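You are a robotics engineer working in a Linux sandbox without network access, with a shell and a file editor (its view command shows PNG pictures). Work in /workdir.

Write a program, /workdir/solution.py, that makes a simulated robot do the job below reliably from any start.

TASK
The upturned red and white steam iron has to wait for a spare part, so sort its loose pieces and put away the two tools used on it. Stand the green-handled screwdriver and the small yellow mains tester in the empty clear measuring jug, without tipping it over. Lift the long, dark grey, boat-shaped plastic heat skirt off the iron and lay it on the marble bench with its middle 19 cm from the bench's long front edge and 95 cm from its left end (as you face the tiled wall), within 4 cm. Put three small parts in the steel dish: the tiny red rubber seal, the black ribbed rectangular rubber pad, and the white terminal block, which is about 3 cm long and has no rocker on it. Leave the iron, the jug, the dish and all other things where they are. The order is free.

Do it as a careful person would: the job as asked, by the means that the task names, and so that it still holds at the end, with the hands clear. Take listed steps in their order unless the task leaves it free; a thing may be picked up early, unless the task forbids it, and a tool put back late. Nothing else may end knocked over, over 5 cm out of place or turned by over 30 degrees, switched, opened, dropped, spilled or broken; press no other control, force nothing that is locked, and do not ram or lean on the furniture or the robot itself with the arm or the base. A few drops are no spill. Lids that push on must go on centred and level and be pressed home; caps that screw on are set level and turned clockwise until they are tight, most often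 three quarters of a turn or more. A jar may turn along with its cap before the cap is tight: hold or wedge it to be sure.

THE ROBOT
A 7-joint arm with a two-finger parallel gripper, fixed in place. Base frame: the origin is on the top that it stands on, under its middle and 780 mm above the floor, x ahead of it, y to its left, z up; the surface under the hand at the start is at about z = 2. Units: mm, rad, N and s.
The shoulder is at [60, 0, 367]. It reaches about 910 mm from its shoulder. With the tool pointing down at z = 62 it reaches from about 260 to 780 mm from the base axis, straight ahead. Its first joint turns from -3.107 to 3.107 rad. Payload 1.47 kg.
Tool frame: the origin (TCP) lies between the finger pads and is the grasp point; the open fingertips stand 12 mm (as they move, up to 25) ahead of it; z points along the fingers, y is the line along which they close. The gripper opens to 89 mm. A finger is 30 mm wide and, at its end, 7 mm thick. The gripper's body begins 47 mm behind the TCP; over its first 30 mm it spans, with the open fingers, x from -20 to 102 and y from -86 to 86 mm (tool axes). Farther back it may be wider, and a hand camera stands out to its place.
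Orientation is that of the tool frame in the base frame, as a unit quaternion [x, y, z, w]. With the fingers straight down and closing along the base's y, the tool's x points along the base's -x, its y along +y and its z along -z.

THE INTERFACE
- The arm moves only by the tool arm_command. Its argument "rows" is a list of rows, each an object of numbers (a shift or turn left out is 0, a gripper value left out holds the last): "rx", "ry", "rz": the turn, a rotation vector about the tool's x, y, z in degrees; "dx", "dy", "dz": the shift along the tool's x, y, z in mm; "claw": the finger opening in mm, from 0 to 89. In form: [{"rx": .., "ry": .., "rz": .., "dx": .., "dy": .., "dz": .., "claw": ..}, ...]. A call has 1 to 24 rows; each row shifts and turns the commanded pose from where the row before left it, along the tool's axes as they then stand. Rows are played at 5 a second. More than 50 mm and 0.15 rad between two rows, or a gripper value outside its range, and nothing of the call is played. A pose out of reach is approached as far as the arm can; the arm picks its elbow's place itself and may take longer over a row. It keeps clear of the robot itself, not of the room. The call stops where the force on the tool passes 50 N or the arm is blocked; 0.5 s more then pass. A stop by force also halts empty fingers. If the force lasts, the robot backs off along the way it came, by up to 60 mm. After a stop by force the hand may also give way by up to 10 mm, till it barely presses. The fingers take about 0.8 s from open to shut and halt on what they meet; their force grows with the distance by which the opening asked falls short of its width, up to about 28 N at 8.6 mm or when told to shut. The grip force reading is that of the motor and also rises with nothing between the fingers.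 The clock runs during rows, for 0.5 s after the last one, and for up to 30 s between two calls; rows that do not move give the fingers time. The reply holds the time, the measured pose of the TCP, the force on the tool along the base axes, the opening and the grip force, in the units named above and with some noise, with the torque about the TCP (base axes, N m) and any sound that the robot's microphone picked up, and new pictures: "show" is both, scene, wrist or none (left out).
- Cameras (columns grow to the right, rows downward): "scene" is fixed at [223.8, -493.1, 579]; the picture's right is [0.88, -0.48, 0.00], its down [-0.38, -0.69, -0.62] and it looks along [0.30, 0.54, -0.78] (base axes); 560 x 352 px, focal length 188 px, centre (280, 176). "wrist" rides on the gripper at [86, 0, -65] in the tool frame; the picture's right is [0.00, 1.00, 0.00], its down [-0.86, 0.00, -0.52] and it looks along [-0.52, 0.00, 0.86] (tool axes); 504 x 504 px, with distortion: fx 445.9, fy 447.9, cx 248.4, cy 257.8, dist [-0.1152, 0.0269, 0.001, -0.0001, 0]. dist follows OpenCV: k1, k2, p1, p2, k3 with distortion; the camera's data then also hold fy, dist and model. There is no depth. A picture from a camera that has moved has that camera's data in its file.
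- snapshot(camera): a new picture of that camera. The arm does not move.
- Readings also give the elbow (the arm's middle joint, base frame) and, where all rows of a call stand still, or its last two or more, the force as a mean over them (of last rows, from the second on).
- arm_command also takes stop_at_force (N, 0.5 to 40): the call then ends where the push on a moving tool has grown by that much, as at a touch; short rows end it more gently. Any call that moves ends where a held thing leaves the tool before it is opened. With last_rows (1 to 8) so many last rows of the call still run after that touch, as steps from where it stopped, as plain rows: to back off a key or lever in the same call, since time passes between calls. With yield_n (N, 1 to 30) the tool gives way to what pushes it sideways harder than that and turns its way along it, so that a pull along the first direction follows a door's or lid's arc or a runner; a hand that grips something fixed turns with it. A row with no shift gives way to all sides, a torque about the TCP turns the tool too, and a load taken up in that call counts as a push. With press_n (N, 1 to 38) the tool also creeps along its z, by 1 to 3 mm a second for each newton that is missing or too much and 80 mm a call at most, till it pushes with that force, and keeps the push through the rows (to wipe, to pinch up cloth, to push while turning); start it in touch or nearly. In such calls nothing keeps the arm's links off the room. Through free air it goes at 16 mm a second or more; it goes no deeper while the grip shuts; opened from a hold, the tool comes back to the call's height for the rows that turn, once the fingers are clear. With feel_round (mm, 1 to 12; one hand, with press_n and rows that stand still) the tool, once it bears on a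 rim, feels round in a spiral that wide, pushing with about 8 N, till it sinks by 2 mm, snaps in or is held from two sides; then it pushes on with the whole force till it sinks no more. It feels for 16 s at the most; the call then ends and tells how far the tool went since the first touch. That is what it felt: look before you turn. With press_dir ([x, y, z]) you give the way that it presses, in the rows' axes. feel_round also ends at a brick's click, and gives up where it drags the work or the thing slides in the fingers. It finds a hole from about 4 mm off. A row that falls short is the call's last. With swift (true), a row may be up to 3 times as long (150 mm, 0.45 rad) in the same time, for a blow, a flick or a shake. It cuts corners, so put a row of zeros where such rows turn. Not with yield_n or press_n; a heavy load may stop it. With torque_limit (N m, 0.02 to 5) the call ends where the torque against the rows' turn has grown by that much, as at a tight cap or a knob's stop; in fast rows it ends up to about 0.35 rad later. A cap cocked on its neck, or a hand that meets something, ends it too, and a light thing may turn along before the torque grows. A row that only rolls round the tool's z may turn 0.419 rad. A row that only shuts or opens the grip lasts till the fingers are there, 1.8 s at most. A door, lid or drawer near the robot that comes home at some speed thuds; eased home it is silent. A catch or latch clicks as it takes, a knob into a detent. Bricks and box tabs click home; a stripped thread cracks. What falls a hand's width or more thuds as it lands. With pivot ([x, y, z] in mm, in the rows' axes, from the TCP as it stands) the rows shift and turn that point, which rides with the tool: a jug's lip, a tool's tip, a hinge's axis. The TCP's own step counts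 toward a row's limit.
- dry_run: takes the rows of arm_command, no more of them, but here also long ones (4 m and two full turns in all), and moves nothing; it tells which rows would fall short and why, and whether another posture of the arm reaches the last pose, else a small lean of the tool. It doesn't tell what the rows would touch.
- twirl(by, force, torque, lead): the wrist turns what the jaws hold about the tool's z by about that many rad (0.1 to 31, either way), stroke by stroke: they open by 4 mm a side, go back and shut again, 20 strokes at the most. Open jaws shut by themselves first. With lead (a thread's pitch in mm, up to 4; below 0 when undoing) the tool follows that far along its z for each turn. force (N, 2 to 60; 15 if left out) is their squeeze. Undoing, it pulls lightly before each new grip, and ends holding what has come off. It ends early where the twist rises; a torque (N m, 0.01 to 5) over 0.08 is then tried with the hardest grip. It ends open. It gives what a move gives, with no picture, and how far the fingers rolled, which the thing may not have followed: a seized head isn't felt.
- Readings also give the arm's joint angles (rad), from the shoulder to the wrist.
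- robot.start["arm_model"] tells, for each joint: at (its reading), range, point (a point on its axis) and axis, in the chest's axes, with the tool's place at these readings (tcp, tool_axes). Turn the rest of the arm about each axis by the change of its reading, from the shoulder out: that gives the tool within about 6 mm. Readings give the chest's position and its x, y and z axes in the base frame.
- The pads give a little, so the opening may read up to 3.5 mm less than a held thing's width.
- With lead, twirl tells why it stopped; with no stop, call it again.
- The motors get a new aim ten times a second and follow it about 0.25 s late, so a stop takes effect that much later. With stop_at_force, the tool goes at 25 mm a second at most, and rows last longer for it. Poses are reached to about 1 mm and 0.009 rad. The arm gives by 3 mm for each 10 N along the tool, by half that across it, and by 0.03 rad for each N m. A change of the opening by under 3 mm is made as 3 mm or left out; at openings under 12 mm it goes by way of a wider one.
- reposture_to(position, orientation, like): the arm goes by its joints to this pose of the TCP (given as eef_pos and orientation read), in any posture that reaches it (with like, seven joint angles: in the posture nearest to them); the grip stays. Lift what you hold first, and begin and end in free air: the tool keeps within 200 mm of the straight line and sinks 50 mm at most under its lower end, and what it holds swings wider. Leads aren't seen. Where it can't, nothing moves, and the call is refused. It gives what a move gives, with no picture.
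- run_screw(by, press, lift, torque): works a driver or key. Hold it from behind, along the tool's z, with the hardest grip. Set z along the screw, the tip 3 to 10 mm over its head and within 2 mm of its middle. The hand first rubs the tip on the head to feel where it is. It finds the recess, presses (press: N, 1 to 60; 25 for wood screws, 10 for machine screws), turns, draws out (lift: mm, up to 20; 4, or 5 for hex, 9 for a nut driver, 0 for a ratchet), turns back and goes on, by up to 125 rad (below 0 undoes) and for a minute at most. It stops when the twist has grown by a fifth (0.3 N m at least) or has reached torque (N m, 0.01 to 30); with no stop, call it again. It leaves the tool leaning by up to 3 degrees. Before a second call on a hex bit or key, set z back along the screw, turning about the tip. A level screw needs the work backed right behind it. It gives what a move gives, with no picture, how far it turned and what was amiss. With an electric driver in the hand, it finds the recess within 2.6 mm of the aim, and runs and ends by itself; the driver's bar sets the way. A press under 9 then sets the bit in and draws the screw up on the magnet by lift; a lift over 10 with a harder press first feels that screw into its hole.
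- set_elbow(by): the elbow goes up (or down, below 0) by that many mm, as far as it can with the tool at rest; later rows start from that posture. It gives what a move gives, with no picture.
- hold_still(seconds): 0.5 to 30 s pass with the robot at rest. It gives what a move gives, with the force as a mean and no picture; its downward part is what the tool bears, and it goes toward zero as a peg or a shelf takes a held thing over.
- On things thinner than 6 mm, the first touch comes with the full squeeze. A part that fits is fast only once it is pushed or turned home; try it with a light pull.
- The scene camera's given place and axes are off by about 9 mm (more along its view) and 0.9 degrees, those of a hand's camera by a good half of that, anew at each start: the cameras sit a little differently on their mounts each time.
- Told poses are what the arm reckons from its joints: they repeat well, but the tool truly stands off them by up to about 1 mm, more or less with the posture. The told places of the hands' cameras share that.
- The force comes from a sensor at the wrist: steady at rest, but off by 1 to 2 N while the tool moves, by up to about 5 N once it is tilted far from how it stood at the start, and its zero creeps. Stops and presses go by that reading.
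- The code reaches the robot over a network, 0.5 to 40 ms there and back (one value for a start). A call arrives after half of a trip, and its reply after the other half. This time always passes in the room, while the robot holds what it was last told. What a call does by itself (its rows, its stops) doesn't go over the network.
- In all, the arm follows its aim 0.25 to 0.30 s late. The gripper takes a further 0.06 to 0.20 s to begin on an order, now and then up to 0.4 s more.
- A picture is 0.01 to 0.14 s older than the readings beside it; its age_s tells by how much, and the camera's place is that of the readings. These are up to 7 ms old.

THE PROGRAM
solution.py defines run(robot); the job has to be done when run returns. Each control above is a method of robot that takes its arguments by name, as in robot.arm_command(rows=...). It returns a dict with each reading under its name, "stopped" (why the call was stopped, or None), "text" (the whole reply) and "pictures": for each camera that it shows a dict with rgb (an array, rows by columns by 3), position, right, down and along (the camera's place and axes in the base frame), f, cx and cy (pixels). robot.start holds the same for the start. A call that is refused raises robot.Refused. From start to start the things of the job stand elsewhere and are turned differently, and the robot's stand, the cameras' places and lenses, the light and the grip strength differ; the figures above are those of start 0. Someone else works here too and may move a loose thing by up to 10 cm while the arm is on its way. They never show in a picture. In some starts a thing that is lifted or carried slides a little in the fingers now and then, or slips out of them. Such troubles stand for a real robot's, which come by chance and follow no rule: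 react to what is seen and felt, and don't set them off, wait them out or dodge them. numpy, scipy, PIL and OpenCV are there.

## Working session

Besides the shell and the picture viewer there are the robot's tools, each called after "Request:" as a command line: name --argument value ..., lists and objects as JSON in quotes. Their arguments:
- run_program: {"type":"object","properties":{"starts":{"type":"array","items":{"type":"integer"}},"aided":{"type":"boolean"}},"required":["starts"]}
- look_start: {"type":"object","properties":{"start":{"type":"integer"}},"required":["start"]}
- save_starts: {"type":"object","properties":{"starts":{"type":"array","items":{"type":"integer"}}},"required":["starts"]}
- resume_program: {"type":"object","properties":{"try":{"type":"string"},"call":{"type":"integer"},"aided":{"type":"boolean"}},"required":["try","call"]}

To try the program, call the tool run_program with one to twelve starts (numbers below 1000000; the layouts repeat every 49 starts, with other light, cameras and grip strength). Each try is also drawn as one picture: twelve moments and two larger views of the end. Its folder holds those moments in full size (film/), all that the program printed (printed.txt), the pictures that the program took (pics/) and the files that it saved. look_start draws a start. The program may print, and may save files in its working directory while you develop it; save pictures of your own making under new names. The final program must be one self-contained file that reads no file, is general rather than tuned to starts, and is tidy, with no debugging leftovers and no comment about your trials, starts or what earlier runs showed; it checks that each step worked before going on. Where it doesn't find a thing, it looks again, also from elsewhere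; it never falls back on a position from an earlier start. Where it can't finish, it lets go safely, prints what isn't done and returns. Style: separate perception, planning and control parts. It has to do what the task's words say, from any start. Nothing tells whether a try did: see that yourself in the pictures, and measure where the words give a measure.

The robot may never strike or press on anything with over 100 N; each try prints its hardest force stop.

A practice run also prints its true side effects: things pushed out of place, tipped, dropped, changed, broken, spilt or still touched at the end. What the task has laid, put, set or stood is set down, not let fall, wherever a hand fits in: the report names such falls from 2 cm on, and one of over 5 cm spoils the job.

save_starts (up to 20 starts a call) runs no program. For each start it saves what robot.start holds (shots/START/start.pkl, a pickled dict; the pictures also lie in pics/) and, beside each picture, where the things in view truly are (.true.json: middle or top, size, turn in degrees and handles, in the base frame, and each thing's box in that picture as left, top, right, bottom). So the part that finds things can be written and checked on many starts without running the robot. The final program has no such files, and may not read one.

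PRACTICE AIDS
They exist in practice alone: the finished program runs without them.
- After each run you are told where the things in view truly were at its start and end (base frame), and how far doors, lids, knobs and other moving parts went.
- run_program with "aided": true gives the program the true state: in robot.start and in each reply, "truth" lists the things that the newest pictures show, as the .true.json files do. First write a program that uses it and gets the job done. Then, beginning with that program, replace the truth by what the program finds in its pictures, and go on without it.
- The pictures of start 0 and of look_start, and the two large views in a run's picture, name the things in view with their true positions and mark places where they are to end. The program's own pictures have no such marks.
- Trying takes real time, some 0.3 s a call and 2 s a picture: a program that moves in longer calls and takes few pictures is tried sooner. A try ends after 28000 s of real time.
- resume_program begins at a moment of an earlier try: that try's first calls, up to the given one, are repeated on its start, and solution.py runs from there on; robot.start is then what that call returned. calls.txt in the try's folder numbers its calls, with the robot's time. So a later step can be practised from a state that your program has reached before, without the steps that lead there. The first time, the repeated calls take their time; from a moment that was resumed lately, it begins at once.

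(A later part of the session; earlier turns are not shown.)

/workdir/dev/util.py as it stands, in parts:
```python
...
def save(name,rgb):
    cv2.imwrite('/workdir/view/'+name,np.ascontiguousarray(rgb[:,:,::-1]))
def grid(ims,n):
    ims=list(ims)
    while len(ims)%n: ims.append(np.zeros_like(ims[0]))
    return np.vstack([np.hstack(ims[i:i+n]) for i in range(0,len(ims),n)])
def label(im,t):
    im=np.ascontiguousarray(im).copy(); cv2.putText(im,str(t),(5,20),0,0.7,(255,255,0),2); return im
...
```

```bash
cd /workdir; cat dev/parts/70_job.py
```

```text
# ======================================================================================
# The job: moving with a load, looking, handling, and the sequence
# ======================================================================================

TOUCH = 4.0     # N


@dataclass
class Hold:
    """What the hand holds, how it sits in the hand, and the grasp that took it."""
    thing: object
    pose: Pose
    size: tuple
    width: float
    taken_by: Reach

    @property
    def load(self):
        return placed(self.pose, self.thing.boxes(self.size))


class Mover:
    """Takes the hand along clear routes, and notices when its load is gone."""

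    def __init__(self, robot, scene):
        self.arm = Arm(robot)
        self.kinematics = Kinematics(robot.start)
        self.planner = Planner(self.kinematics)
        self.scene = scene
        self.hold = None

    def obstacles(self, without=None, shrink=0.0):
        return Obstacles(self.scene.clouds(without, shrink))

    def _checked(self, stop):
        """Passes on what a move was stopped by, after making sure that the load is still held as it was."""
        slipped = stop is not None and "left the tool" in stop
        hold = self.hold
        if hold and (slipped or self.arm.opening < 0.55 * hold.width):
            self.arm.wait(0.7)
            if self.arm.opening < 1.0:
                self.hold = None
                self.scene.lose(hold.thing, at_height((self.arm.pose * hold.pose)(hold.thing.middle), 10))
                raise Setback(f"the {hold.thing.name} slipped from the fingers")
            if self.arm.opening < 0.55 * hold.width:
                hold.width = self.arm.opening
                raise Setback(f"the {hold.thing.name} has slid in the fingers")
        return None if slipped else stop

    def glide(self, goal, speed=120.0, guard=None):
        return self._checked(self.arm.glide(goal, speed, guard))

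    def _hand(self):
        opening, load = self.arm.opening, self.hold.load if self.hold else []
        return placed(self.arm.pose, finger_boxes(opening) + palm_boxes(opening) + load)

    def _follow(self, route, stride=0.8):
        """Go through the route's postures in short legs, so that the arm keeps to it; tells whether it did."""
        for a, b in zip(route, route[1:]):
            legs = np.linspace(a, b, int(np.abs(b - a).max() / stride) + 2)
            for last, q in zip(legs, legs[1:]):
                stop = self._checked(self.arm.swing(self.kinematics, q))
                if stop:
                    touching = box_points(self._hand(), 15)
                    self.arm.swing(self.kinematics, last)
                    hand = self._hand()
                    self.scene.bumps.append(touching[[gap_to_points(hand, [point]) > 15 for point in touching]])
                    raise Setback(f"the arm was stopped on its way ({stop})")
                if np.abs(self.arm.q - q).max() > 0.35:
                    return False
        return True

    def travel(self, choices, obstacles):
        """Go to the hovering pose of the first of the chosen ways that has a clear route; gives that way.

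        Where no route leads out from a low place, the hand first rises.
        """
        load = self.hold.load if self.hold else ()
        for _ in range(3):
            for margin, way in itertools.product((14.0, 5.0), choices):
                route = self.planner.route(self.arm.q, way.q, obstacles, self.arm.opening, load, margin)
                if route and self._follow(route):
                    return way
            if not choices or lowest(self._hand()) > 200 or self.glide(self.arm.pose.shifted(60 * UP), guard=3 * TOUCH):
                break
        raise NoWay("there is no clear way to go")

    def feel_down(self, way, guarded, beyond):
        """Go from hovering to the way's end or a little beyond, feeling for a touch over the last stretch.

        Gives by how much the hand stayed short of the end. A first touch is tried again to be sure of it.
        """
        line = way.pose.p - way.hover.p
        down = unit(line)

        def short():
            return float((way.pose.p - self.arm.pose.p) @ down)

        def touches(end, speed):
            return self.glide(way.pose.shifted(end * down), speed, TOUCH) is not None

        if not self.glide(way.pose.shifted(-down * min(guarded, np.linalg.norm(line)))):
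            if not (touches(-8, 25.0) and touches(-8, 25.0)) and touches(beyond, 12.0) and short() > 3:
                touches(beyond, 12.0)
        return short()


class Lookout:
    """Moves the hand camera about to find things and to check results."""

    def __init__(self, mover, scene):
        self.mover, self.scene = mover, scene
        self.arm, self.shoulder = mover.arm, mover.kinematics.shoulder
        self.mount = Mount()
        self.surveys = 0

    def view(self):
        view = View(self.arm.picture(), self.mount, self.arm.opening)
        if self.mover.hold is None:
            if len(self.mount.seen) < 20:
                self.mount.learn(view)
            if self.scene.bench:
                self.scene.bench.add(view)
        return view

    def look(self, ways):
        """A view from the best of the camera poses, as a list that is empty if none can be reached."""
        hold, obstacles = self.mover.hold, self.mover.obstacles()
        if hold:
            ways = [replace(way, opening=hold.width, load=hold.load) for way in ways]
        choices = self.mover.planner.choose(ways, obstacles, self.arm.q, need=20, wish=40, most=4)
        try:
            self.mover.travel(choices, obstacles)
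        except NoWay:
            return []
        if hold is None and self.arm.opening < WIDE_OPEN - 5:
            self.arm.grip(WIDE_OPEN)
        return [self.view()]

    def look_at(self, target, distance, sways):
        return [view for sway in sways for view in self.look(close_views(target, distance, self.shoulder, sway))]

    def survey(self):
        """Look the bench over from high up, each time from other places, and gather leads to what is not found yet."""
        scene, shift = self.scene, (0, 11, -9, 5)[self.surveys % 4]
        self.surveys += 1
        views, edge = [], scene.bench and scene.bench.edge
        for azimuth, radius, lean, roll in SURVEY_STOPS:
            way = wide_view(self.shoulder, azimuth + shift, radius, lean, roll)
            if edge is None and len(views) >= 3:
                edge, _ = find_front_edge(views) or (None, None)
            if -150 < edge.inverse()(way.pose(HAND_CAMERA.p))[1] < WORK_DEPTH - 150 if edge else azimuth < 35:
                views += self.look([way])
        if scene.bench is None:
            front = find_front_edge(views)
            if front is None:
                raise Setback("the bench's front edge was not found")
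            scene.bench = Bench(*front, views)
        for thing in (DISH, JUG, SKIRT) + PARTS + TOOLS:
            if thing not in scene.places and thing not in scene.stowed:
                scene.gather_leads(thing, views)

    def measure_left_end(self):
        """Find the bench's left end, if possible in two views that agree."""
        bench, found = self.scene.bench, []
        for distance, swing in ((500, 115), (500, 135), (300, 110), (700, 130), (400, 95), (650, 110)):
            for view in self.look(corner_views(bench.edge, self.shoulder, distance, swing)):
                found += [x for x in [find_left_end(view, bench.edge)] if x is not None]
            agreeing = [x for x in found if abs(x - found[-1]) < 20]
            if len(agreeing) >= 2:
                found = agreeing
                break
        if not found:
            raise Setback("the bench's left end was not found")
        bench.corner = bench.edge * upright((np.median(found), 0, 0), 0)

    def inspect(self, thing, near, sways=None):
        """Look closely round the point; if the thing is there, notes its place and gives the views."""
        views = self.look_at(near, thing.look_from, sways or ((-13, 13) if thing in (JUG, SKIRT) else (8,)))
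        sighting = self.scene.sight(thing, views, near) if views else None
        if sighting:
            self.scene.note(thing, sighting)
        return views if sighting else None

    def _places_to_look(self, thing):
        """Points round which to look for the thing, and from which sides: where it last was, then ever more widely."""
        scene = self.scene

        def leads():
            while scene.leads.get(thing):
                yield scene.leads[thing][0].pose(thing.middle), None
                scene.leads[thing].pop(0)

        last = scene.places[thing].pose(thing.middle) if thing in scene.places else scene.lost_at.get(thing)
        if last is not None:
            yield last, None
            yield last, (-20, 20)
            scene.lose(thing, last)
            scene.gather_leads(thing, self.look_at(last, 480, (-12, 12)))
        yield from leads()
        if self.mover.hold is None:
            self.survey()
            yield from leads()
        if thing in PARTS:
            for spot in scene.bench.edge([(x, y, 0) for x in range(100, 900, 190) for y in (130, 300, 450)]):
                if 250 < flat_distance(spot, self.shoulder) < 830:
                    yield spot, None

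    def locate(self, thing):
        """Find the thing anew; gives the close views that show it, or None if it turns out to be put away."""
        for count, (near, sways) in enumerate(self._places_to_look(thing)):
            views = self.inspect(thing, near, sways)
            if views:
                return views
            if count == 0 and thing in PARTS + TOOLS and self.put_away([thing]):
                return None
        self.scene.misses.clear()
        raise Setback(f"the {thing.name} was not found")

    def is_still_there(self, vessel):
        """Whether the dish or jug is where it was, as far as the camera shows it from here."""
        view = self.view()
        if not self.scene.shows_well(vessel, view):
            return True
        seen = self.scene.follow_up(vessel, view)
        return seen is not None and flat_distance(seen.pose.p, self.scene.places[vessel].pose.p) < 7

    def put_away(self, things):
        """Which of the things are seen to be where the task wants them."""
        found = self._in_dish(set(things) & set(PARTS)) | self._in_jug(set(things) & set(TOOLS))
        if SKIRT in things and self.locate(SKIRT) and self.scene.skirt_error() < 0.7 * SKIRT_TOLERANCE:
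            found.add(SKIRT)
        return found

    def _in_dish(self, parts):
        found = set()
        for sway in (None, -18, 24):
            if found < parts:
                views = self.locate(DISH) if sway is None else self.look_at(
                    self.scene.places[DISH].pose(DISH.middle), DISH.look_from - 50, (sway,))
                found |= {part for view in views for part in parts - found if self.scene.part_in_dish(part, view)}
        return found

    def _in_jug(self, tools):
        found = set()
        for sways in (None, (-26, 0, 26)):
            if found < tools:
                views = self.locate(JUG) if sways is None else self.look_at(
                    self.scene.places[JUG].pose(JUG.middle), JUG.look_from + 90, sways)
                found |= {tool for tool in tools - found
                          if any(self.scene.tool_in_jug(tool, pair) for pair in itertools.combinations(views, 2))}
        return found


class Handler:
    """Picks things up and sets them down, looking once more before each."""

    # By vessel: the stretch over which to feel for a touch, how far to go beyond the planned end,
    # and how far short of it a touch still counts as the floor.
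    FEELING = {DISH: (60, 4, 9), JUG: (200, 6, 22), None: (45, 3, 14)}

    def __init__(self, mover, lookout, scene):
        self.mover, self.lookout, self.scene = mover, lookout, scene
        self.arm, self.planner = mover.arm, mover.planner

    def _set_downs(self, thing, held, width, size):
        places = self.scene.places
        if thing in PARTS:
            return dish_set_downs(thing, held, width, places[DISH].pose, self.scene.contents(DISH), size)
        if thing in TOOLS:
            return jug_set_downs(thing, held, places[JUG].pose, self.scene.contents(JUG))
        return skirt_set_downs(held, self.scene.bench.corner)

    def _wary(self, ways, most):
        """The ways that keep off the places where the fingertips have met something, as far as may be."""
        risks = [snag_risk(way, self.scene.snags) for way in ways]
        return [replace(way, cost=way.cost + 8 * risk) for way, risk in zip(ways, risks) if risk < most]

    def _grasps(self, thing, shrink, need, risk):
        """Clear grasps that leave a way to set the thing down, best first."""
        place, obstacles, good = self.scene.places[thing], self.mover.obstacles(thing, shrink), []
        ways = (part_grasps(place.pose, place.size) if thing in PARTS else
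                tool_grasps(thing, place.pose) if thing in TOOLS else skirt_grasps(place.pose))
        for way in self.planner.choose(self._wary(ways, risk), obstacles, self.arm.q, need, most=12):
            if len(good) < (8 if thing in TOOLS else 3):
                set_downs = self._set_downs(thing, way.pose.inverse() * place.pose, way.width, place.size)
                good += [replace(way, cost=way.cost + set_down.cost) for set_down
                         in self.planner.choose(set_downs, obstacles, way.q, min(need, 2.5), most=1)]
        return sorted(good, key=lambda way: way.cost)

    def _come_down(self, thing, choices, shrink):
        """Bring the fingers to the thing in one of the chosen ways, as corrected by a last look from above it.

        Gives that way and the thing's pose.
        """
        mover, planned, obstacles = self.mover, self.scene.places[thing].pose, self.mover.obstacles(thing, shrink)
        way = mover.travel(choices, mover.obstacles())
        self.arm.grip(way.opening or 40)
        seen = self.scene.follow_up(thing, self.lookout.view())
        if seen is None:
            raise Setback(f"the {thing.name} is no longer where it was")
        change = correction(thing, planned, seen.pose)
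        way = replace(way, pose=change * way.pose, hover=change * way.hover, away=change * way.away)
        if np.linalg.norm(rotvec_of(change.R)) > 20 * DEG or self.planner.hand_gap(way, obstacles, -2.0) < -2.0:
            raise Setback(f"the {thing.name} has shifted")
        if not way.opening:
            self.arm.grip(0)
        beyond, slack = (2, 6.5) if thing is SKIRT else (0, 3.5)        # the skirt's height is known less well
        if mover.feel_down(way, 48, beyond) > slack:
            self.scene.snags.append(self.arm.pose(fingertip_points(way.opening)))
            self.scene.misses.append((thing, planned.p))
            mover.glide(way.hover)
            raise Setback(f"the fingers met something over the {thing.name}")
        return way, change * planned

    def _slide_out(self, part):
        """Slide a part toward more room or into reach, if there is a way to; tells whether there was."""
        place, shoulder = self.scene.places[part], self.lookout.shoulder
        if flat_distance(place.pose.p, shoulder) > UPRIGHT_REACH:
            ways, force = part_pulls(place.pose, place.size, shoulder), 6.0
        else:
            ways, force = part_drags(place.pose, place.size, self.mover.obstacles(part)), 3.0
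        for shrink, need in ((0, 2.0), (4, 0.5)):
            choices = self.planner.choose(self._wary(ways, 1.0), self.mover.obstacles(part, shrink), self.arm.q, need)
            if choices:
                way, _ = self._come_down(part, choices, shrink)
                self.arm.rub(self.arm.pose.shifted(way.away.p - way.pose.p), force)
                self.mover.glide(self.arm.pose.shifted(way.hover.p - way.pose.p))
                return True
        return False

    def _lay_aside(self, tool):
        """Lay a tool where there is more room, if there is a way to take it at all; tells whether there was."""
        mover, ways = self.mover, tool_grasps(tool, self.scene.places[tool].pose, for_jug=False)
        for shrink, need in ((0, 1.0), (5, 0.5)):
            choices = self.planner.choose(self._wary(ways, 1.0), mover.obstacles(tool, shrink), self.arm.q, need)
            if choices:
                self._take(tool, choices, shrink)
                obstacles = mover.obstacles()
                ways = tool_lay_downs(tool, mover.hold.pose, self.scene.bench, obstacles, self.lookout.shoulder)
                way = mover.travel(self.planner.choose(ways, obstacles, self.arm.q), obstacles)
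                if mover.feel_down(way, 45, 3) > 8:
                    raise Setback(f"the {tool.name} met something on its way down")
                self._release(way)
                return True
        return False

    def _plan_grasp(self, thing):
        """The best grasps, and by how much the clutter was shrunk for them; a cramped thing is first moved."""
        for _ in range(2 if thing in TOOLS else 4):
            choices = self._grasps(thing, 0, 4.0, 0.3) or (thing in TOOLS and self._grasps(thing, 0, 0.5, 0.7))
            if choices:
                return choices, 0
            if thing is SKIRT or not (self._lay_aside(thing) if thing in TOOLS else self._slide_out(thing)):
                break
            if not self.lookout.locate(thing):
                raise Setback(f"the {thing.name} is no longer where it was")
        for shrink, risk in ((0, 0.7), (5, 0.7), (12, 1.5), (30, np.inf)):
            choices = self._grasps(thing, shrink, 0.5, risk)
            if choices:
                return choices, shrink
        raise NoWay(f"there is no clear way to take the {thing.name}")

    def pick_up(self, thing):
        self._take(thing, *self._plan_grasp(thing))

    def _take(self, thing, choices, shrink):
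        way, pose = self._come_down(thing, choices, shrink)
        self.arm.grip(0)
        width = self.arm.opening
        if not max(2.0, way.width - max(5.5, 0.13 * way.width)) < width < way.width + 4:
            self.scene.misses.append((thing, pose.p))
            self.arm.grip(way.opening)
            self.mover.glide(way.hover)
            raise Setback(f"the fingers did not close on the {thing.name}, but to {width:.0f} mm")
        self.mover.hold = Hold(thing, self.arm.pose.inverse() * pose, self.scene.places.pop(thing).size, width, way)
        self.mover.glide(way.away, 70.0)

    def _release(self, way):
        hold, self.mover.hold = self.mover.hold, None
        self.scene.note(hold.thing, Sighting(self.arm.pose * hold.pose, 1.0, hold.size))
        self.arm.grip(way.opening)
        self.arm.wait(0.5)
        self.mover.glide(way.away or way.hover, 60.0)

    def _find_again(self, vessel):
        near = self.scene.places[vessel].pose(vessel.middle)
        views = self.lookout.inspect(vessel, near, (8,)) or self.lookout.locate(vessel)
        for part in set(self.scene.stowed) & set(PARTS) if vessel is DISH else ():
            self.scene.part_in_dish(part, views[-1])

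    def set_down(self):
        """Carry the held thing to its place, and let go when it stands there."""
        mover, hold = self.mover, self.mover.hold
        vessel, met = vessel_for(hold.thing), []
        guarded, beyond, slack = self.FEELING[vessel]
        for turn_ in range(4):
            if vessel is JUG or (vessel and turn_):
                self._find_again(vessel)
            obstacles = Obstacles(self.scene.clouds() + met)
            ways = self._set_downs(hold.thing, hold.pose, hold.width, hold.size)
            way = mover.travel(self.planner.choose(ways, obstacles, self.arm.q, most=4) or
                               self.planner.choose(ways, obstacles, self.arm.q, need=0.3, most=4), obstacles)
            if vessel and not self.lookout.is_still_there(vessel):
                continue
            if mover.feel_down(way, guarded, beyond) < slack + 6 * (turn_ >= 2):
                return self._release(way)
            touched = self.arm.pose(box_points(hold.load, 10))
            met.append(touched[touched[:, 2] < touched[:, 2].min() + 5])
            mover.glide(way.hover, 70.0)
        raise Setback(f"the {hold.thing.name} could not be set down")

    def let_go_safely(self):
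        """Lay what is still held back where it came from, or else right below, and lift the hand off the bench."""
        mover = self.mover
        if mover.hold:
            taken, obstacles = mover.hold.taken_by, mover.obstacles(shrink=30)
            way = replace(taken, hover=taken.away, away=taken.hover)
            try:
                mover.travel(self.planner.choose([way], obstacles, self.arm.q, need=-10), obstacles)
            except NoWay:
                here = self.arm.pose
                below = here.shifted(-UP * lowest(placed(here, mover.hold.load)))
                way = replace(way, pose=below, hover=here, away=here)
            mover.feel_down(way, np.inf, 1)
            self._release(way)
        if self.arm.pose.p[2] < 80:
            mover.glide(self.arm.pose.shifted(UP * (90 - self.arm.pose.p[2])), 60.0)


class Job:
    """Small parts first, as they may lie in the way of the rest; the short tool before the long one."""

    THINGS = PARTS + TOOLS + (SKIRT,)
    ROUNDS, ATTEMPTS = 3, 4

    def __init__(self, robot):
        self.scene = Scene()
        self.mover = Mover(robot, self.scene)
        self.lookout = Lookout(self.mover, self.scene)
        self.handler = Handler(self.mover, self.lookout, self.scene)
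        self.done = set()

    def prepare(self, thing):
        """Make sure of the bench and of the place that the thing goes to."""
        scene, lookout = self.scene, self.lookout
        if scene.bench is None:
            lookout.survey()
            for vessel in (DISH, JUG):
                self.guarded(lookout.locate, vessel)
        if thing is SKIRT and scene.bench.corner is None:
            lookout.measure_left_end()
        if thing is not SKIRT and vessel_for(thing) not in scene.places:
            lookout.locate(vessel_for(thing))

    def put_away(self, thing):
        self.prepare(thing)
        if self.lookout.locate(thing) and not (thing is SKIRT and self.scene.skirt_error() < 0.7 * SKIRT_TOLERANCE):
            self.handler.pick_up(thing)
            self.handler.set_down()
            if not self.lookout.put_away([thing]):
                raise Setback(f"the {thing.name} is not seen in its place")
        self.done.add(thing)

    def check_again(self, thing_group):
        things = self.done & set(thing_group)
        self.done -= things
        self.done |= self.lookout.put_away(things)

    def guarded(self, step, *arguments):
        """Run a step; whatever goes wrong in it, say so and get the hand empty and clear."""
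        for action in [lambda: step(*arguments)] + [self.handler.let_go_safely] * 3:
            try:
                return action()
            except Exception as trouble:
                print(trouble if isinstance(trouble, Setback) else repr(trouble))

    def run(self):
        for _ in range(self.ROUNDS):
            for thing, _ in itertools.product(self.THINGS, range(self.ATTEMPTS)):
                if thing not in self.done:
                    self.guarded(self.put_away, thing)
            for group in (PARTS, TOOLS):
                self.guarded(self.check_again, group)
            if len(self.done) == len(self.THINGS):
                print("All is put away.")
                return
        for thing in self.THINGS:
            if thing not in self.done:
                print(f"Not done: the {thing.name} is not seen in its place.")


def run(robot):
    Job(robot).run()
```

```bash
cd /workdir; cat dev/util.py; for s in 1000 1001; do echo $s; cat runs/040_start$s/printed.txt; ls runs/040_start$s/pics/*.png | tail -6; done; cat runs/040_start1000/pics/208_wrist.json; tail -20 runs/040_start1000/calls.txt | cut -c1-250
```

```text
import pickle, json, numpy as np, cv2
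def load(s):
    return pickle.load(open(f'/workdir/shots/{s}/start.pkl','rb'))
def truth(s):
    T={}
    for c in ('scene','wrist'):
        for t in json.load(open(f'/workdir/shots/{s}/pics/000_{c}.true.json'))['things']:
            T.setdefault(t['name'],dict(t))
            if 'box' in t: T[t['name']]['box_'+c]=t['box']
    return T
def save(name,rgb):
    cv2.imwrite('/workdir/view/'+name,np.ascontiguousarray(rgb[:,:,::-1]))
def grid(ims,n):
    ims=list(ims)
    while len(ims)%n: ims.append(np.zeros_like(ims[0]))
    return np.vstack([np.hstack(ims[i:i+n]) for i in range(0,len(ims),n)])
def label(im,t):
    im=np.ascontiguousarray(im).copy(); cv2.putText(im,str(t),(5,20),0,0.7,(255,255,0),2); return im
def bench_frame(T):
    b=T['bench front strip']; a=np.radians(b['yaw']); R=np.array([[np.cos(a),-np.sin(a)],[np.sin(a),np.cos(a)]])
    return np.array(b['top'][:2]),R,b['yaw']
def log(run):
    import glob
    return pickle.load(open(glob.glob(f'/workdir/runs/{run}*/log.pkl')[0],'rb'))
def pic(r):
    return list(r['pictures'].values())[0]
def up(im,k):
    return cv2.resize(np.ascontiguousarray(im),None,fx=k,fy=k,interpolation=cv2.INTER_CUBIC)
def parts(pat='[01]*'):
    import glob
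    g={}
    src=''.join(open(f).read() for f in sorted(glob.glob('/workdir/dev/parts/'+pat+'.py')))
    import types,sys
    m=types.ModuleType('sol');sys.modules['sol']=m
    open('/tmp/sol_src.py','w').write(src)
    exec(compile(src,'/tmp/sol_src.py','exec'),m.__dict__)
    return m
def ortho(S,v,pose,xr,yr,res,z=0,ticks=20):
    xs=np.arange(xr[0],xr[1],res);ys=np.arange(yr[1],yr[0],-res);X,Y=np.meshgrid(xs,ys)
    P=pose(np.stack([X,Y,np.full_like(X,z)],-1));im=v.sample(v.rgb,P).copy()
    im=(255*(im/255.)**0.7).astype(np.uint8)
    if ticks:
      for x in range(int(np.ceil(xr[0]/ticks))*ticks,xr[1],ticks):
        for y in range(int(np.ceil(yr[0]/ticks))*ticks,yr[1],ticks):
            cv2.drawMarker(im,(int((x-xr[0])/res),int((yr[1]-y)/res)),(0,255,0) if x and y else (255,255,0),0,5)
    return im
def true_world(S,T):
    W={}
    def P(n,z,dyaw=0):
        t=T[n];return S.Pose(np.array([*t['centre'][:2],z],float),S.turn(S.UP*(t['yaw']+dyaw)*S.DEG))
    for n,k in (('red steam seal','seal'),('terminal block','block'),('black ribbed rubber pad','pad'),('steel parts dish','dish'),('iron heat skirt','skirt')):
        if n in T: W[k]=P(n,T[n]['foot_top_z'][0])
    j=P('measuring jug',2);W['jug']=S.Pose(j([-14,0,0]),j.R)
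    t=P('yellow mains tester',8.7,-90);W['tester']=S.Pose(t([-65.5,0,0]),t.R)
    t=P('green screwdriver',16.5,-90);W['driver']=S.Pose(t([-115.5,0,0]),t.R)
    b=T['bench front strip'];b=S.Pose(np.array(b['top'],float),S.turn(S.UP*b['yaw']*S.DEG));W['bench']=S.Pose(b([-1050,-130,0]),b.R)
    return W
def views_of(S,L,idx,mount=True):
    out=[]
    for i in idx:
        e=L['log'][i];p=dict(e['pic']);p['rgb']=cv2.imdecode(p['rgb'],1)
        m=S.Mount();m.error=e['mount'] if mount is True else np.array(mount)
        m.offset=S.Pose(m.error[:3]*m.SPREAD[:3],S.turn(m.error[3:]*m.SPREAD[3:]))
        out.append(S.View(p,m,e['opening']))
    return out
def survey_idx(L):
    out=[]
    for i,e in enumerate(L['log']):
        if ('survey',) not in e['ctx']: break
        out.append(i)
    return out
def survey_views(S,L):
    idx=survey_idx(L);return views_of(S,L,idx,L['log'][idx[-1]+1]['mount'])
1000
All is put away.
runs/040_start1000/pics/232_wrist.png
runs/040_start1000/pics/250_wrist.png
runs/040_start1000/pics/253_wrist.png
runs/040_start1000/pics/255_wrist.png
runs/040_start1000/pics/259_wrist.png
runs/040_start1000/pics/261_wrist.png
1001
the red rubber seal is no longer where it was
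the red rubber seal is no longer where it was
the red rubber seal is no longer where it was
the red rubber seal is no longer where it was
All is put away.
runs/040_start1001/pics/273_wrist.png
runs/040_start1001/pics/281_wrist.png
runs/040_start1001/pics/292_wrist.png
runs/040_start1001/pics/294_wrist.png
runs/040_start1001/pics/297_wrist.png
runs/040_start1001/pics/299_wrist.png
{"position": [853.8, -1.8, 403.4], "right": [0.4157, -0.8764, 0.2431], "down": [-0.906, -0.4227, 0.0255], "along": [0.0804, -0.2308, -0.9697], "f": 445.9, "cx": 248.4, "cy": 257.8, "fy": 447.9, "dist": [-0.1152, 0.0269, 0.001, -0.0001, 0], "model": "radial", "age_s": 0.038}206 302.8 s reposture_to
207 304.4 s arm_command
208 306.6 s arm_command
209 308.3 s arm_command
210 309.4 s arm_command
211 310.5 s hold_still
212 312.1 s arm_command
213 313.8 s reposture_to
214 315.4 s arm_command
215 315.4 s snapshot
216 317.0 s reposture_to
217 318.4 s reposture_to
218 318.4 s snapshot
219 321.5 s reposture_to
220 321.5 s snapshot
221 323.5 s reposture_to
222 325.0 s reposture_to
223 325.0 s snapshot
224 327.3 s reposture_to
225 327.3 s snapshot
```

```bash
cd /workdir; cat dev/parts/35_scene.py
```

```text
# ======================================================================================
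# Perception: the scene as a whole
# ======================================================================================

EDGES = {DISH: (DISH_EDGES, 0.45), JUG: (JUG_BODY_EDGES, 0.3), SKIRT: (SKIRT_EDGES, 0.38)}
MARKS = {PAD: range(-32, 33, 8), BLOCK: (-10.5, -6, 0, 6, 10.5)}    # places along a part, in turn plain and marked
SKIRT_HEIGHTS = (150.0, 1.0, 120.0, 180.0, 80.0, 40.0)


def is_dark(view, points):
    shown = view.shows(points)
    return shown.any() and np.percentile(view.sample(view.light, points)[shown], 35) < 125


def colour_share(view, colour, points):
    """The share of the visible points that have the colour."""
    strength, levels = colour_strength(view, colour)
    shown = view.shows(points)
    return float(np.mean(view.sample(strength, points)[shown] > levels[0])) if shown.sum() > 3 else 0.0


def shows_marks(view, part, sighting):
    """Whether the top of a part as sighted is evenly of its colour, but for its darker grooves or screws."""
    places, (_, width, height) = MARKS[part], sighting.size
    window = np.linspace(-0.35, 0.35, 11) * (places[1] - places[0])
    across = np.linspace(-1, 1, 9) * (width / 3 - 2 if part is PAD else 0.8)
    points = sighting.pose([[[(x + dx, y, height) for y in across] for dx in window] for x in places])
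    light = view.sample(view.light, points.reshape(-1, 3)).reshape(points.shape[:3]).mean(2)
    plain = np.median(light[::2], 1)
    marks = np.sort(light[1::2].min(1) / np.minimum(plain[1:], plain[:-1]))
    return bool(colour_share(view, part.colour, points[::2].reshape(-1, 3)) > 0.9 and plain.min() > 0.55 * plain.max()
                and marks[:3].max() < 0.9)


def shows_warm_white(view, sighting):
    """Whether the top of a part as sighted is of a warmer hue than the marble or steel round it."""
    top = sighting.pose(ring(0.3 * sighting.size[1], sighting.size[2], 2))
    return bool(np.median(view.sample(warmth_over_surroundings(view), top)) > 0.035)


def patch_middle(view, colour, space):
    """The middle of all pixels of the colour within the outline that the points cast, or None."""
    strength, levels = colour_strength(view, colour)
    inside = view.covered_by([view.project(space)]) & view.clear
    rows, cols = np.nonzero(ndimage.binary_opening((strength > levels[0]) & inside))
    return (cols.mean(), rows.mean()) if len(rows) > 80 else None


class Scene:
    """Where the things of the job were last seen, and how to find them in new views."""

    def __init__(self):
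        self.bench = None
        self.places = {}        # sightings from close up
        self.leads = {}         # rough sightings from wide views, likeliest first
        self.lost_at = {}
        self.misses = []        # (thing, place) where the fingers got no hold of it
        self.stowed = {}        # sightings in the dish or the jug, as from its middle
        self.iron = np.empty((0, 3))
        self.bumps = []         # where the hand met something unforeseen on its way
        self.snags = []         # where the fingertips did, on their way down

    def note(self, thing, sighting):
        self.places[thing] = sighting
        for record in (self.leads, self.lost_at, self.stowed):
            record.pop(thing, None)
        if thing is SKIRT and sighting.pose.p[2] > 100 and not len(self.iron):
            foot = 30 - sighting.pose.p[2]
            body, heel = box((-140, 135), (-80, 75), (foot, -9)), box((-172, -140), (-85, 40), (foot, 6))
            self.iron = sighting.pose(box_points([body, heel], 14))

    def stow(self, thing, sighting):
        self.lose(thing, sighting.pose(thing.middle))
        self.stowed[thing] = replace(sighting, pose=sighting.pose.shifted(-self.places[vessel_for(thing)].pose.p))

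    def lose(self, thing, near):
        self.places.pop(thing, None)
        self.lost_at[thing] = near

    def _is_doubtful(self, thing, sighting):
        return sum(other is thing and flat_distance(place, sighting.pose.p) < 6 for other, place in self.misses) >= 3

    def best_guesses(self):
        return {**{thing: leads[0] for thing, leads in self.leads.items() if leads}, **self.places}

    def _distance_to(self, thing, point):
        guess = self.best_guesses().get(thing)
        return flat_distance(guess.pose.p, point) if guess else np.inf

    # ---- rough leads from wide views

    def gather_leads(self, thing, views):
        if isinstance(thing, Body):
            chart = Chart(self.bench.edge, (-150, 0), (1000, WORK_DEPTH), 3.0)
            self.leads[thing] = [Sighting(pose, 1 - score) for score, pose in self._search(thing, views, chart)[:3]
                                 if score > EDGES[thing][1]]
            return
        found = [s for view in views for s in self._silhouettes(thing, view)]

        def support(sighting):
            centre = sighting.pose(thing.middle)
            agreeing = sum(1.2 - s.misfit for s in found if flat_distance(s.pose(thing.middle), centre) < 25)
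            return agreeing / np.sqrt(1 + sum(view.shows(centre) for view in views))

        self.leads[thing] = sorted(best_per_place(found, 25), key=support, reverse=True)[:3]

    def _silhouettes(self, thing, view, size=None):
        found = sight_tools(view, thing, MAT_TOP / 2) if thing in TOOLS else sight_parts(view, thing, MAT_TOP / 2, size)
        out = []
        for sighting in found:
            centre = sighting.pose(thing.middle)
            if thing in TOOLS or self._lies_free(view, thing, centre):
                eye, rise = view.pose.p, self.bench.ground(centre) - MAT_TOP / 2
                out.append(replace(sighting, pose=sighting.pose.shifted((eye - centre) * rise / (eye - centre)[2])))
        return out

    def _lies_free(self, view, part, centre):
        """Whether a small thing seen there is on the mat or the marble, and not on something else."""
        if any(self._distance_to(vessel, centre) < 0.75 * vessel.radius for vessel in (DISH, JUG)):
            return False
        around = ring(0.6 * part.size[0] + 7, 0, 3) + at_height(centre, MAT_TOP)
        return self.bench.on_marble(centre) or view.sample(mat_coloured(view), around).mean() > 0.4

    def _search(self, thing, views, chart):
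        outline, least = EDGES[thing]
        found = []
        for z in SKIRT_HEIGHTS if thing is SKIRT else (MAT_TOP,):
            for score, pose in outline.search(views, chart, z):
                if thing is JUG and self._distance_to(DISH, pose.p) < 110:
                    continue
                if thing is not SKIRT or any(is_dark(view, pose(ring(40, 3))) for view in views):
                    found.append((score, pose))
            if any(score > 1.25 * least for score, _ in found):
                break
        return sorted(found, key=lambda hit: -hit[0])

    # ---- exact places from close views

    def sight(self, thing, views, near):
        """The thing as close views taken round the point `near` show it, or None."""
        if isinstance(thing, Body):
            return self._sight_body(thing, views, near)
        found = [s for view in views for s in self._silhouettes(thing, view)
                 if (s.misfit < 0.8 and (thing is not PAD or self.bench.on_marble(s.pose.p)))
                 or (thing is PAD and shows_marks(view, PAD, s))]
        if thing in MARKS and not found:
            found = [replace(s, pose=Pose(at_height(s.pose.p, self.bench.ground(s.pose.p)), s.pose.R))
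                     for s in self._by_edges(thing, views, Chart.around(near, 150, thing.size[1] / 25), MAT_TOP / 2)
                     if self._lies_free(views[0], thing, s.pose.p)]
        return min((s for s in found if not self._is_doubtful(thing, s)), key=lambda s: s.misfit, default=None)

    def _sight_body(self, body, views, near):
        outline, least = EDGES[body]
        hits = self._search(body, views, Chart.around(near, 150 + outline.radius, 2.5))
        score, pose = max((outline.refine(pose, views, "xyzabc" if body is SKIRT else "xy") for _, pose in hits[:2]),
                          key=lambda hit: hit[0], default=(0, None))
        if body is SKIRT and hits and score < 0.72:       # it may lie aslant on something
            level = upright(at_height(pose.p, max(pose.p[2], 0)), bearing(pose.R[:, 0]))
            seeds = [pose] + [Pose(level.p + rise * UP, turn(heading(azimuth * DEG) * slant * DEG) @ level.R)
                              for azimuth in range(0, 360, 60) for slant, rise in ((18, 5), (18, 40), (36, 40))]
            score, pose = max((outline.refine(seed, views, "xyzabc") for seed in seeds), key=lambda hit: hit[0])
        if score < least:
            return None
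        if body is JUG:
            pose = max((upright(pose.p, a * DEG) for a in range(0, 360, 6)), key=lambda p: JUG_EDGES.score(p, views))
            pose = JUG_EDGES.refine(pose, views, "xyc")[1]
        return Sighting(pose, 1 - score)

    @staticmethod
    def _by_edges(part, views, chart, ground):
        """Sightings of the pad or the block by the edges and marks of its top, for where its colour does not show."""
        found = []
        for size in (part.size,) + part.toppled * (part is PAD):
            for score, pose in TOP_EDGES[size].search(views, chart, ground, most=20):
                if score > 0.25:
                    score, pose = TOP_EDGES[size].refine(pose, views, "xyc")
                    found.append(Sighting(pose, 1 - score, size))
        return [s for s in found if s.misfit < 0.62 and any(shows_marks(view, part, s) for view in views)]

    @staticmethod
    def _tracked(old, view, outline, free, least):
        """The sighting moved a little to fit the view's edges, or None."""
        score, pose = outline.refine(old.pose, [view], free, need=0.25)
        return replace(old, pose=pose) if score > least and flat_distance(pose.p, old.pose.p) < 10 else None

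    def follow_up(self, thing, view):
        """The thing as a view from the hovering hand shows it, if it is still about where it was."""
        old = self.places[thing]
        if isinstance(thing, Body):
            outline, least = EDGES[thing]
            return self._tracked(old, view, JUG_EDGES if thing is JUG else outline, "xyc" if thing is SKIRT else "xy",
                                 0.7 * least)
        for sighting in self._silhouettes(thing, view, old.size):
            if flat_distance(sighting.pose(thing.middle), old.pose(thing.middle)) < 14:
                return sighting
        tracked = self._tracked(old, view, TOP_EDGES[old.size], "xyc", 0.4) if thing in MARKS else None
        if tracked or thing is PAD:
            return tracked
        top = (np.linspace(0.1, 0.9, 20)[:, None] * [thing.coloured, 0, 0] if thing in TOOLS
               else ring(0.3 * old.size[1], old.size[2], 2))
        return old if colour_share(view, thing.colour, old.pose(top)) > 0.8 else None

    def shows_well(self, thing, view):
        return view.shows(self.places[thing].pose(EDGES[thing][0].points)).mean() > 0.45

    # ---- checks of the result

    def part_in_dish(self, part, view):
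        """Whether the view shows the part in the dish; notes how it lies there."""
        dish = self.places[DISH].pose.p
        floor = dish + DISH_FLOOR_HEIGHT * UP

        def inside(sightings):
            return [s for s in sightings if flat_distance(s.pose.p, dish) < DISH_RIM - 0.4 * part.size[1]]

        found = inside(s for z in (0, 12) for s in sight_parts(view, part, floor[2] + z))
        if part is BLOCK:       # the bright floor has white patches too
            found = [s for s in found if s.misfit < 0.5 or shows_warm_white(view, s)]
        if part in MARKS and not found:
            found = inside(self._by_edges(part, [view], Chart.around(floor, DISH_RIM + 10, 0.8), floor[2]))
        last = self.stowed.get(part)
        last = replace(last, pose=last.pose.shifted(dish)) if last else self.places.get(part)
        if part in MARKS and last and inside([last]) and not found:
            score, pose = TOP_EDGES[last.size].refine(last.pose, [view], "xyc")
            found = [replace(last, pose=pose)] * (score > 0.55)
        if part is SEAL and not found:      # it may be half hidden, and nothing else in the dish is red
            spots = [view.on_plane(outline, floor[2]).mean(0) for outline, area, _ in blobs(view, part.colour)
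                     if 35 < area * view.grain(floor) ** 2 < 250]
            found = inside(Sighting(upright(spot, 0), 1.0, part.size) for spot in spots)
        if found:
            self.stow(part, min(found, key=lambda s: s.misfit))
        return bool(found)

    def tool_in_jug(self, tool, views):
        """Whether two views show the tool standing in the jug, tip down; notes how it stands."""
        jug = self.places[JUG].pose.p
        space = jug + np.vstack([ring(JUG_FLOOR, 0), ring(JUG_RIM, JUG_HEIGHT), ring(0.5 * tool.length, tool.length)])
        pixels = [patch_middle(view, tool.colour, space) for view in views]
        if len(views) < 2 or any(pixel is None for pixel in pixels):
            return False
        handle, miss = meeting_point([v.pose.p for v in views], [v.rays([p])[0] for v, p in zip(views, pixels)])
        from_tip = tool.length - 0.45 * tool.coloured
        cosine = min((handle[2] - jug[2]) / from_tip, 0.97)
        if miss > 15 or cosine < 0.5 or flat_distance(handle, jug) > JUG_RIM * max(1.0, from_tip / 130):
            return False
        up = cosine * UP + np.sqrt(1 - cosine ** 2) * unit(at_height(handle - jug, 0))
        self.stow(tool, Sighting(tool.standing(handle - from_tip * up, up, UP), 1.0))
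        return True

    def skirt_error(self):
        """How far the skirt's middle lies from the asked place on the bench."""
        middle = self.bench.corner.inverse()(self.places[SKIRT].pose.p)
        return float(np.linalg.norm(middle - (SKIRT_FROM_LEFT, SKIRT_FROM_FRONT, 0)))

    # ---- what the hand has to keep clear of

    def contents(self, vessel):
        """Points on the things that are known to be in the dish or the jug."""
        at = self.places[vessel].pose.p
        return np.vstack([np.empty((0, 3))] + [s.pose(box_points(thing.boxes(s.size), 5)) + at
                                               for thing, s in self.stowed.items() if vessel_for(thing) is vessel])

    def clouds(self, without=None, shrink=0.0):
        """Points on everything known but one thing; the clutter, whose shape is partly a guess, may be shrunk."""
        if self.bench is None:
            return [np.vstack([ring(radius, 220, 30) for radius in range(220, 1000, 30)])]
        guesses = self.best_guesses()
        shapes = {thing: dish_points(s.pose) if thing is DISH else jug_points(s.pose) if thing is JUG
                  else s.pose(box_points(thing.boxes(s.size), 5)) for thing, s in guesses.items()}
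        clutter = self.bench.clutter(shrink)
        for thing, points in shapes.items():
            if thing in (DISH, JUG):
                clutter = clutter[np.hypot(*(clutter - guesses[thing].pose.p).T[:2]) > thing.radius + 30]
            elif points[:, 2].min() < 100:
                apart = spatial.cKDTree(points[:, :2]).query(clutter[:, :2])[0]
                under = (clutter[:, 2] < points[:, 2].min() - 4) & (thing is SKIRT)
                clutter = clutter[under | (apart > (5 if thing in PARTS else 9 if thing in TOOLS else 22))]
        others = [points for thing, points in shapes.items() if thing is not without]
        if JUG in self.places:
            jutting = self.contents(JUG)
            others.append(jutting[jutting[:, 2] > JUG_HEIGHT])
        return [clutter, self.bench.limits, self.iron] + others + ([] if shrink else self.bumps)
```

```bash
cd /workdir; rm -f view/*; cat > dev/fin.py <<'EOF'
import sys,glob,os,cv2,numpy as np
sys.path.insert(0,'/workdir/dev')
from util import *
run=sys.argv[1]; k=int(sys.argv[2]) if len(sys.argv)>2 else 3
ims=[]
for d in sorted(glob.glob(f'/workdir/runs/{run}_start*')):
    fs=sorted(glob.glob(d+'/pics/*_wrist.png'))
    im=cv2.imread(fs[-k])[:,:,::-1]
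    ims.append(label(im[90:410,90:410],d[-4:]+' '+os.path.basename(fs[-k])[:3]))
save(f'fin{run}.png',grid(ims,4 if len(ims)>10 else 5))
EOF
python3 dev/fin.py 040 3
```

```text
(no output)
```

View /workdir/view/fin040.png

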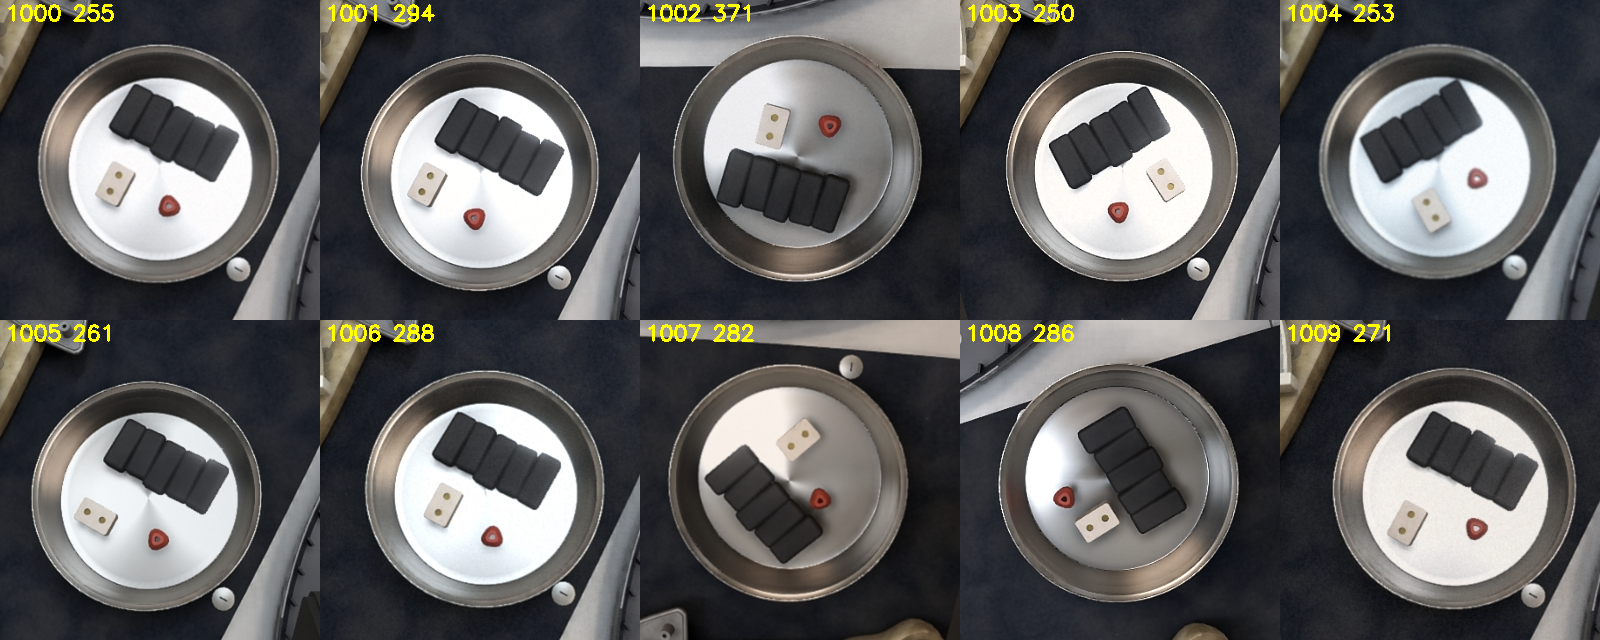

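```bash
cd /workdir; cat > dev/seq.py <<'EOF'
import sys,glob,os,cv2,numpy as np
sys.path.insert(0,'/workdir/dev')
from util import *
d=glob.glob(f'/workdir/runs/{sys.argv[1]}*')[0]; a,b=int(sys.argv[2]),int(sys.argv[3]); sc=float(sys.argv[4]) if len(sys.argv)>4 else 0.6
ims=[]
for f in sorted(glob.glob(d+'/pics/*_wrist.png')):
    n=int(os.path.basename(f).split('_')[0])
    if a<=n<=b: ims.append(label(cv2.resize(cv2.imread(f)[:,:,::-1],None,fx=sc,fy=sc,interpolation=cv2.INTER_AREA),n))
save('seq.png',grid(ims,int(1600/(504*sc))))
EOF
ls runs/040_start1001/pics/*wrist.png | xargs -n1 basename | cut -c1-3 | tr '\n' ' '; python3 dev/seq.py 040_start1001 90 160
```

```text
000 006 008 011 014 017 022 027 029 032 035 038 040 045 057 068 071 076 088 101 104 109 114 119 123 128 133 138 142 147 157 161 175 178 181 188 199 203 214 216 220 222 229 231 235 254 257 259 262 264 268 273 281 292 294 297 299 
```

View /workdir/view/seq.png

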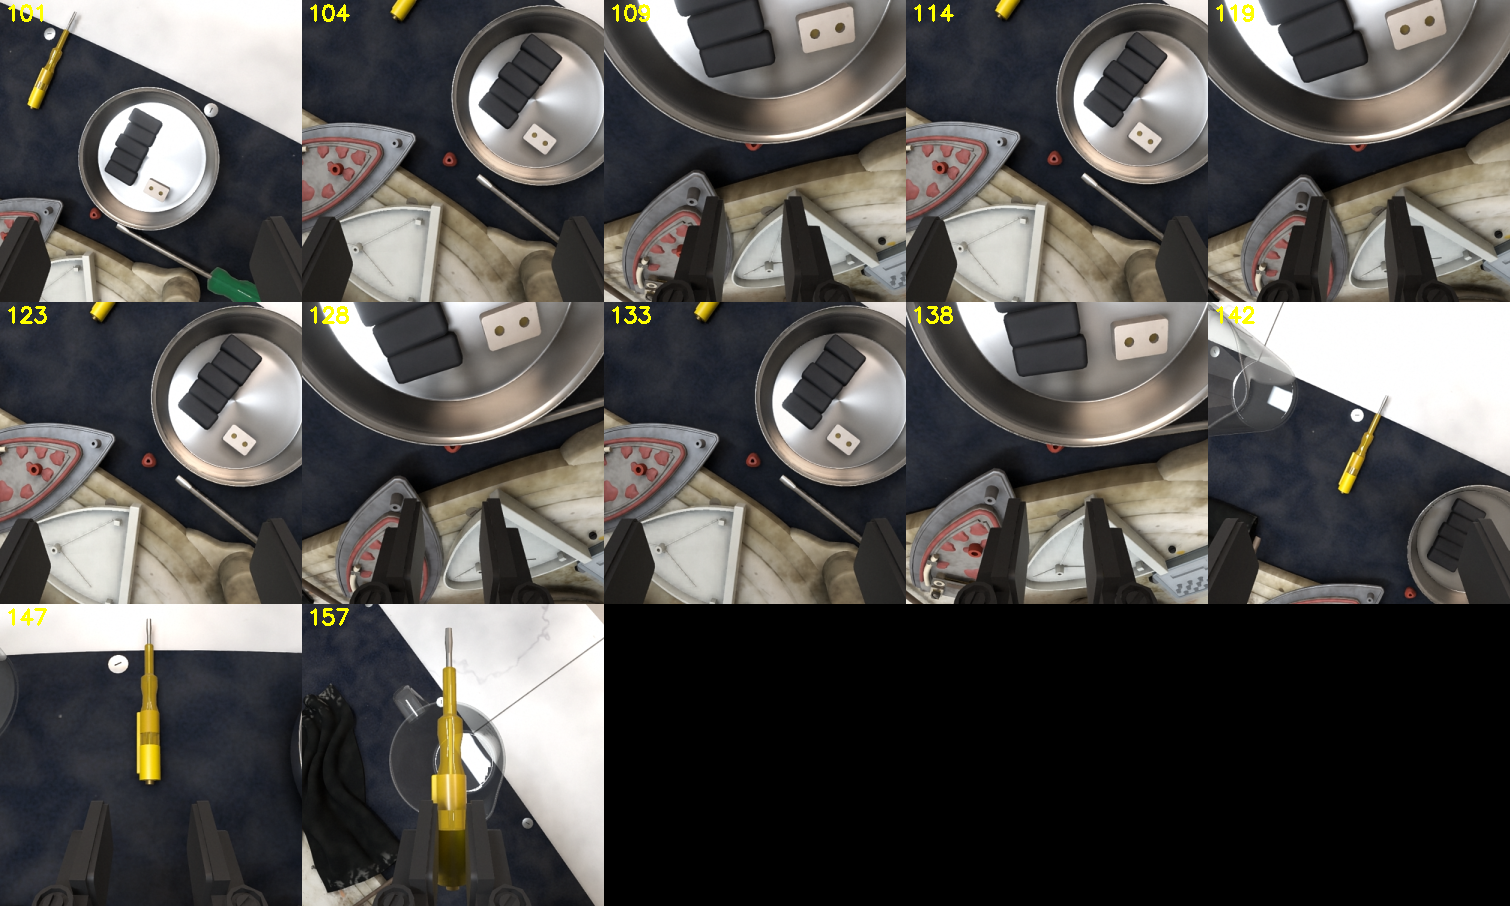

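```bash
cd /workdir; cat runs/040_start1002/printed.txt; ls runs/040_start1002/pics/*wrist.png | xargs -n1 basename | cut -c1-3 | tr '\n' ' '; python3 dev/seq.py 040_start1002 165 330 0.45
```

```text
the fingers met something over the green screwdriver
the measuring jug was not found
All is put away.
000 006 008 012 014 018 022 027 032 034 037 044 048 052 055 061 075 086 090 096 110 120 123 127 136 148 150 155 165 168 182 185 192 198 209 212 215 219 221 224 228 232 238 248 251 253 256 258 261 263 283 286 290 296 305 310 324 327 332 334 340 342 346 367 369 371 376 379 
```

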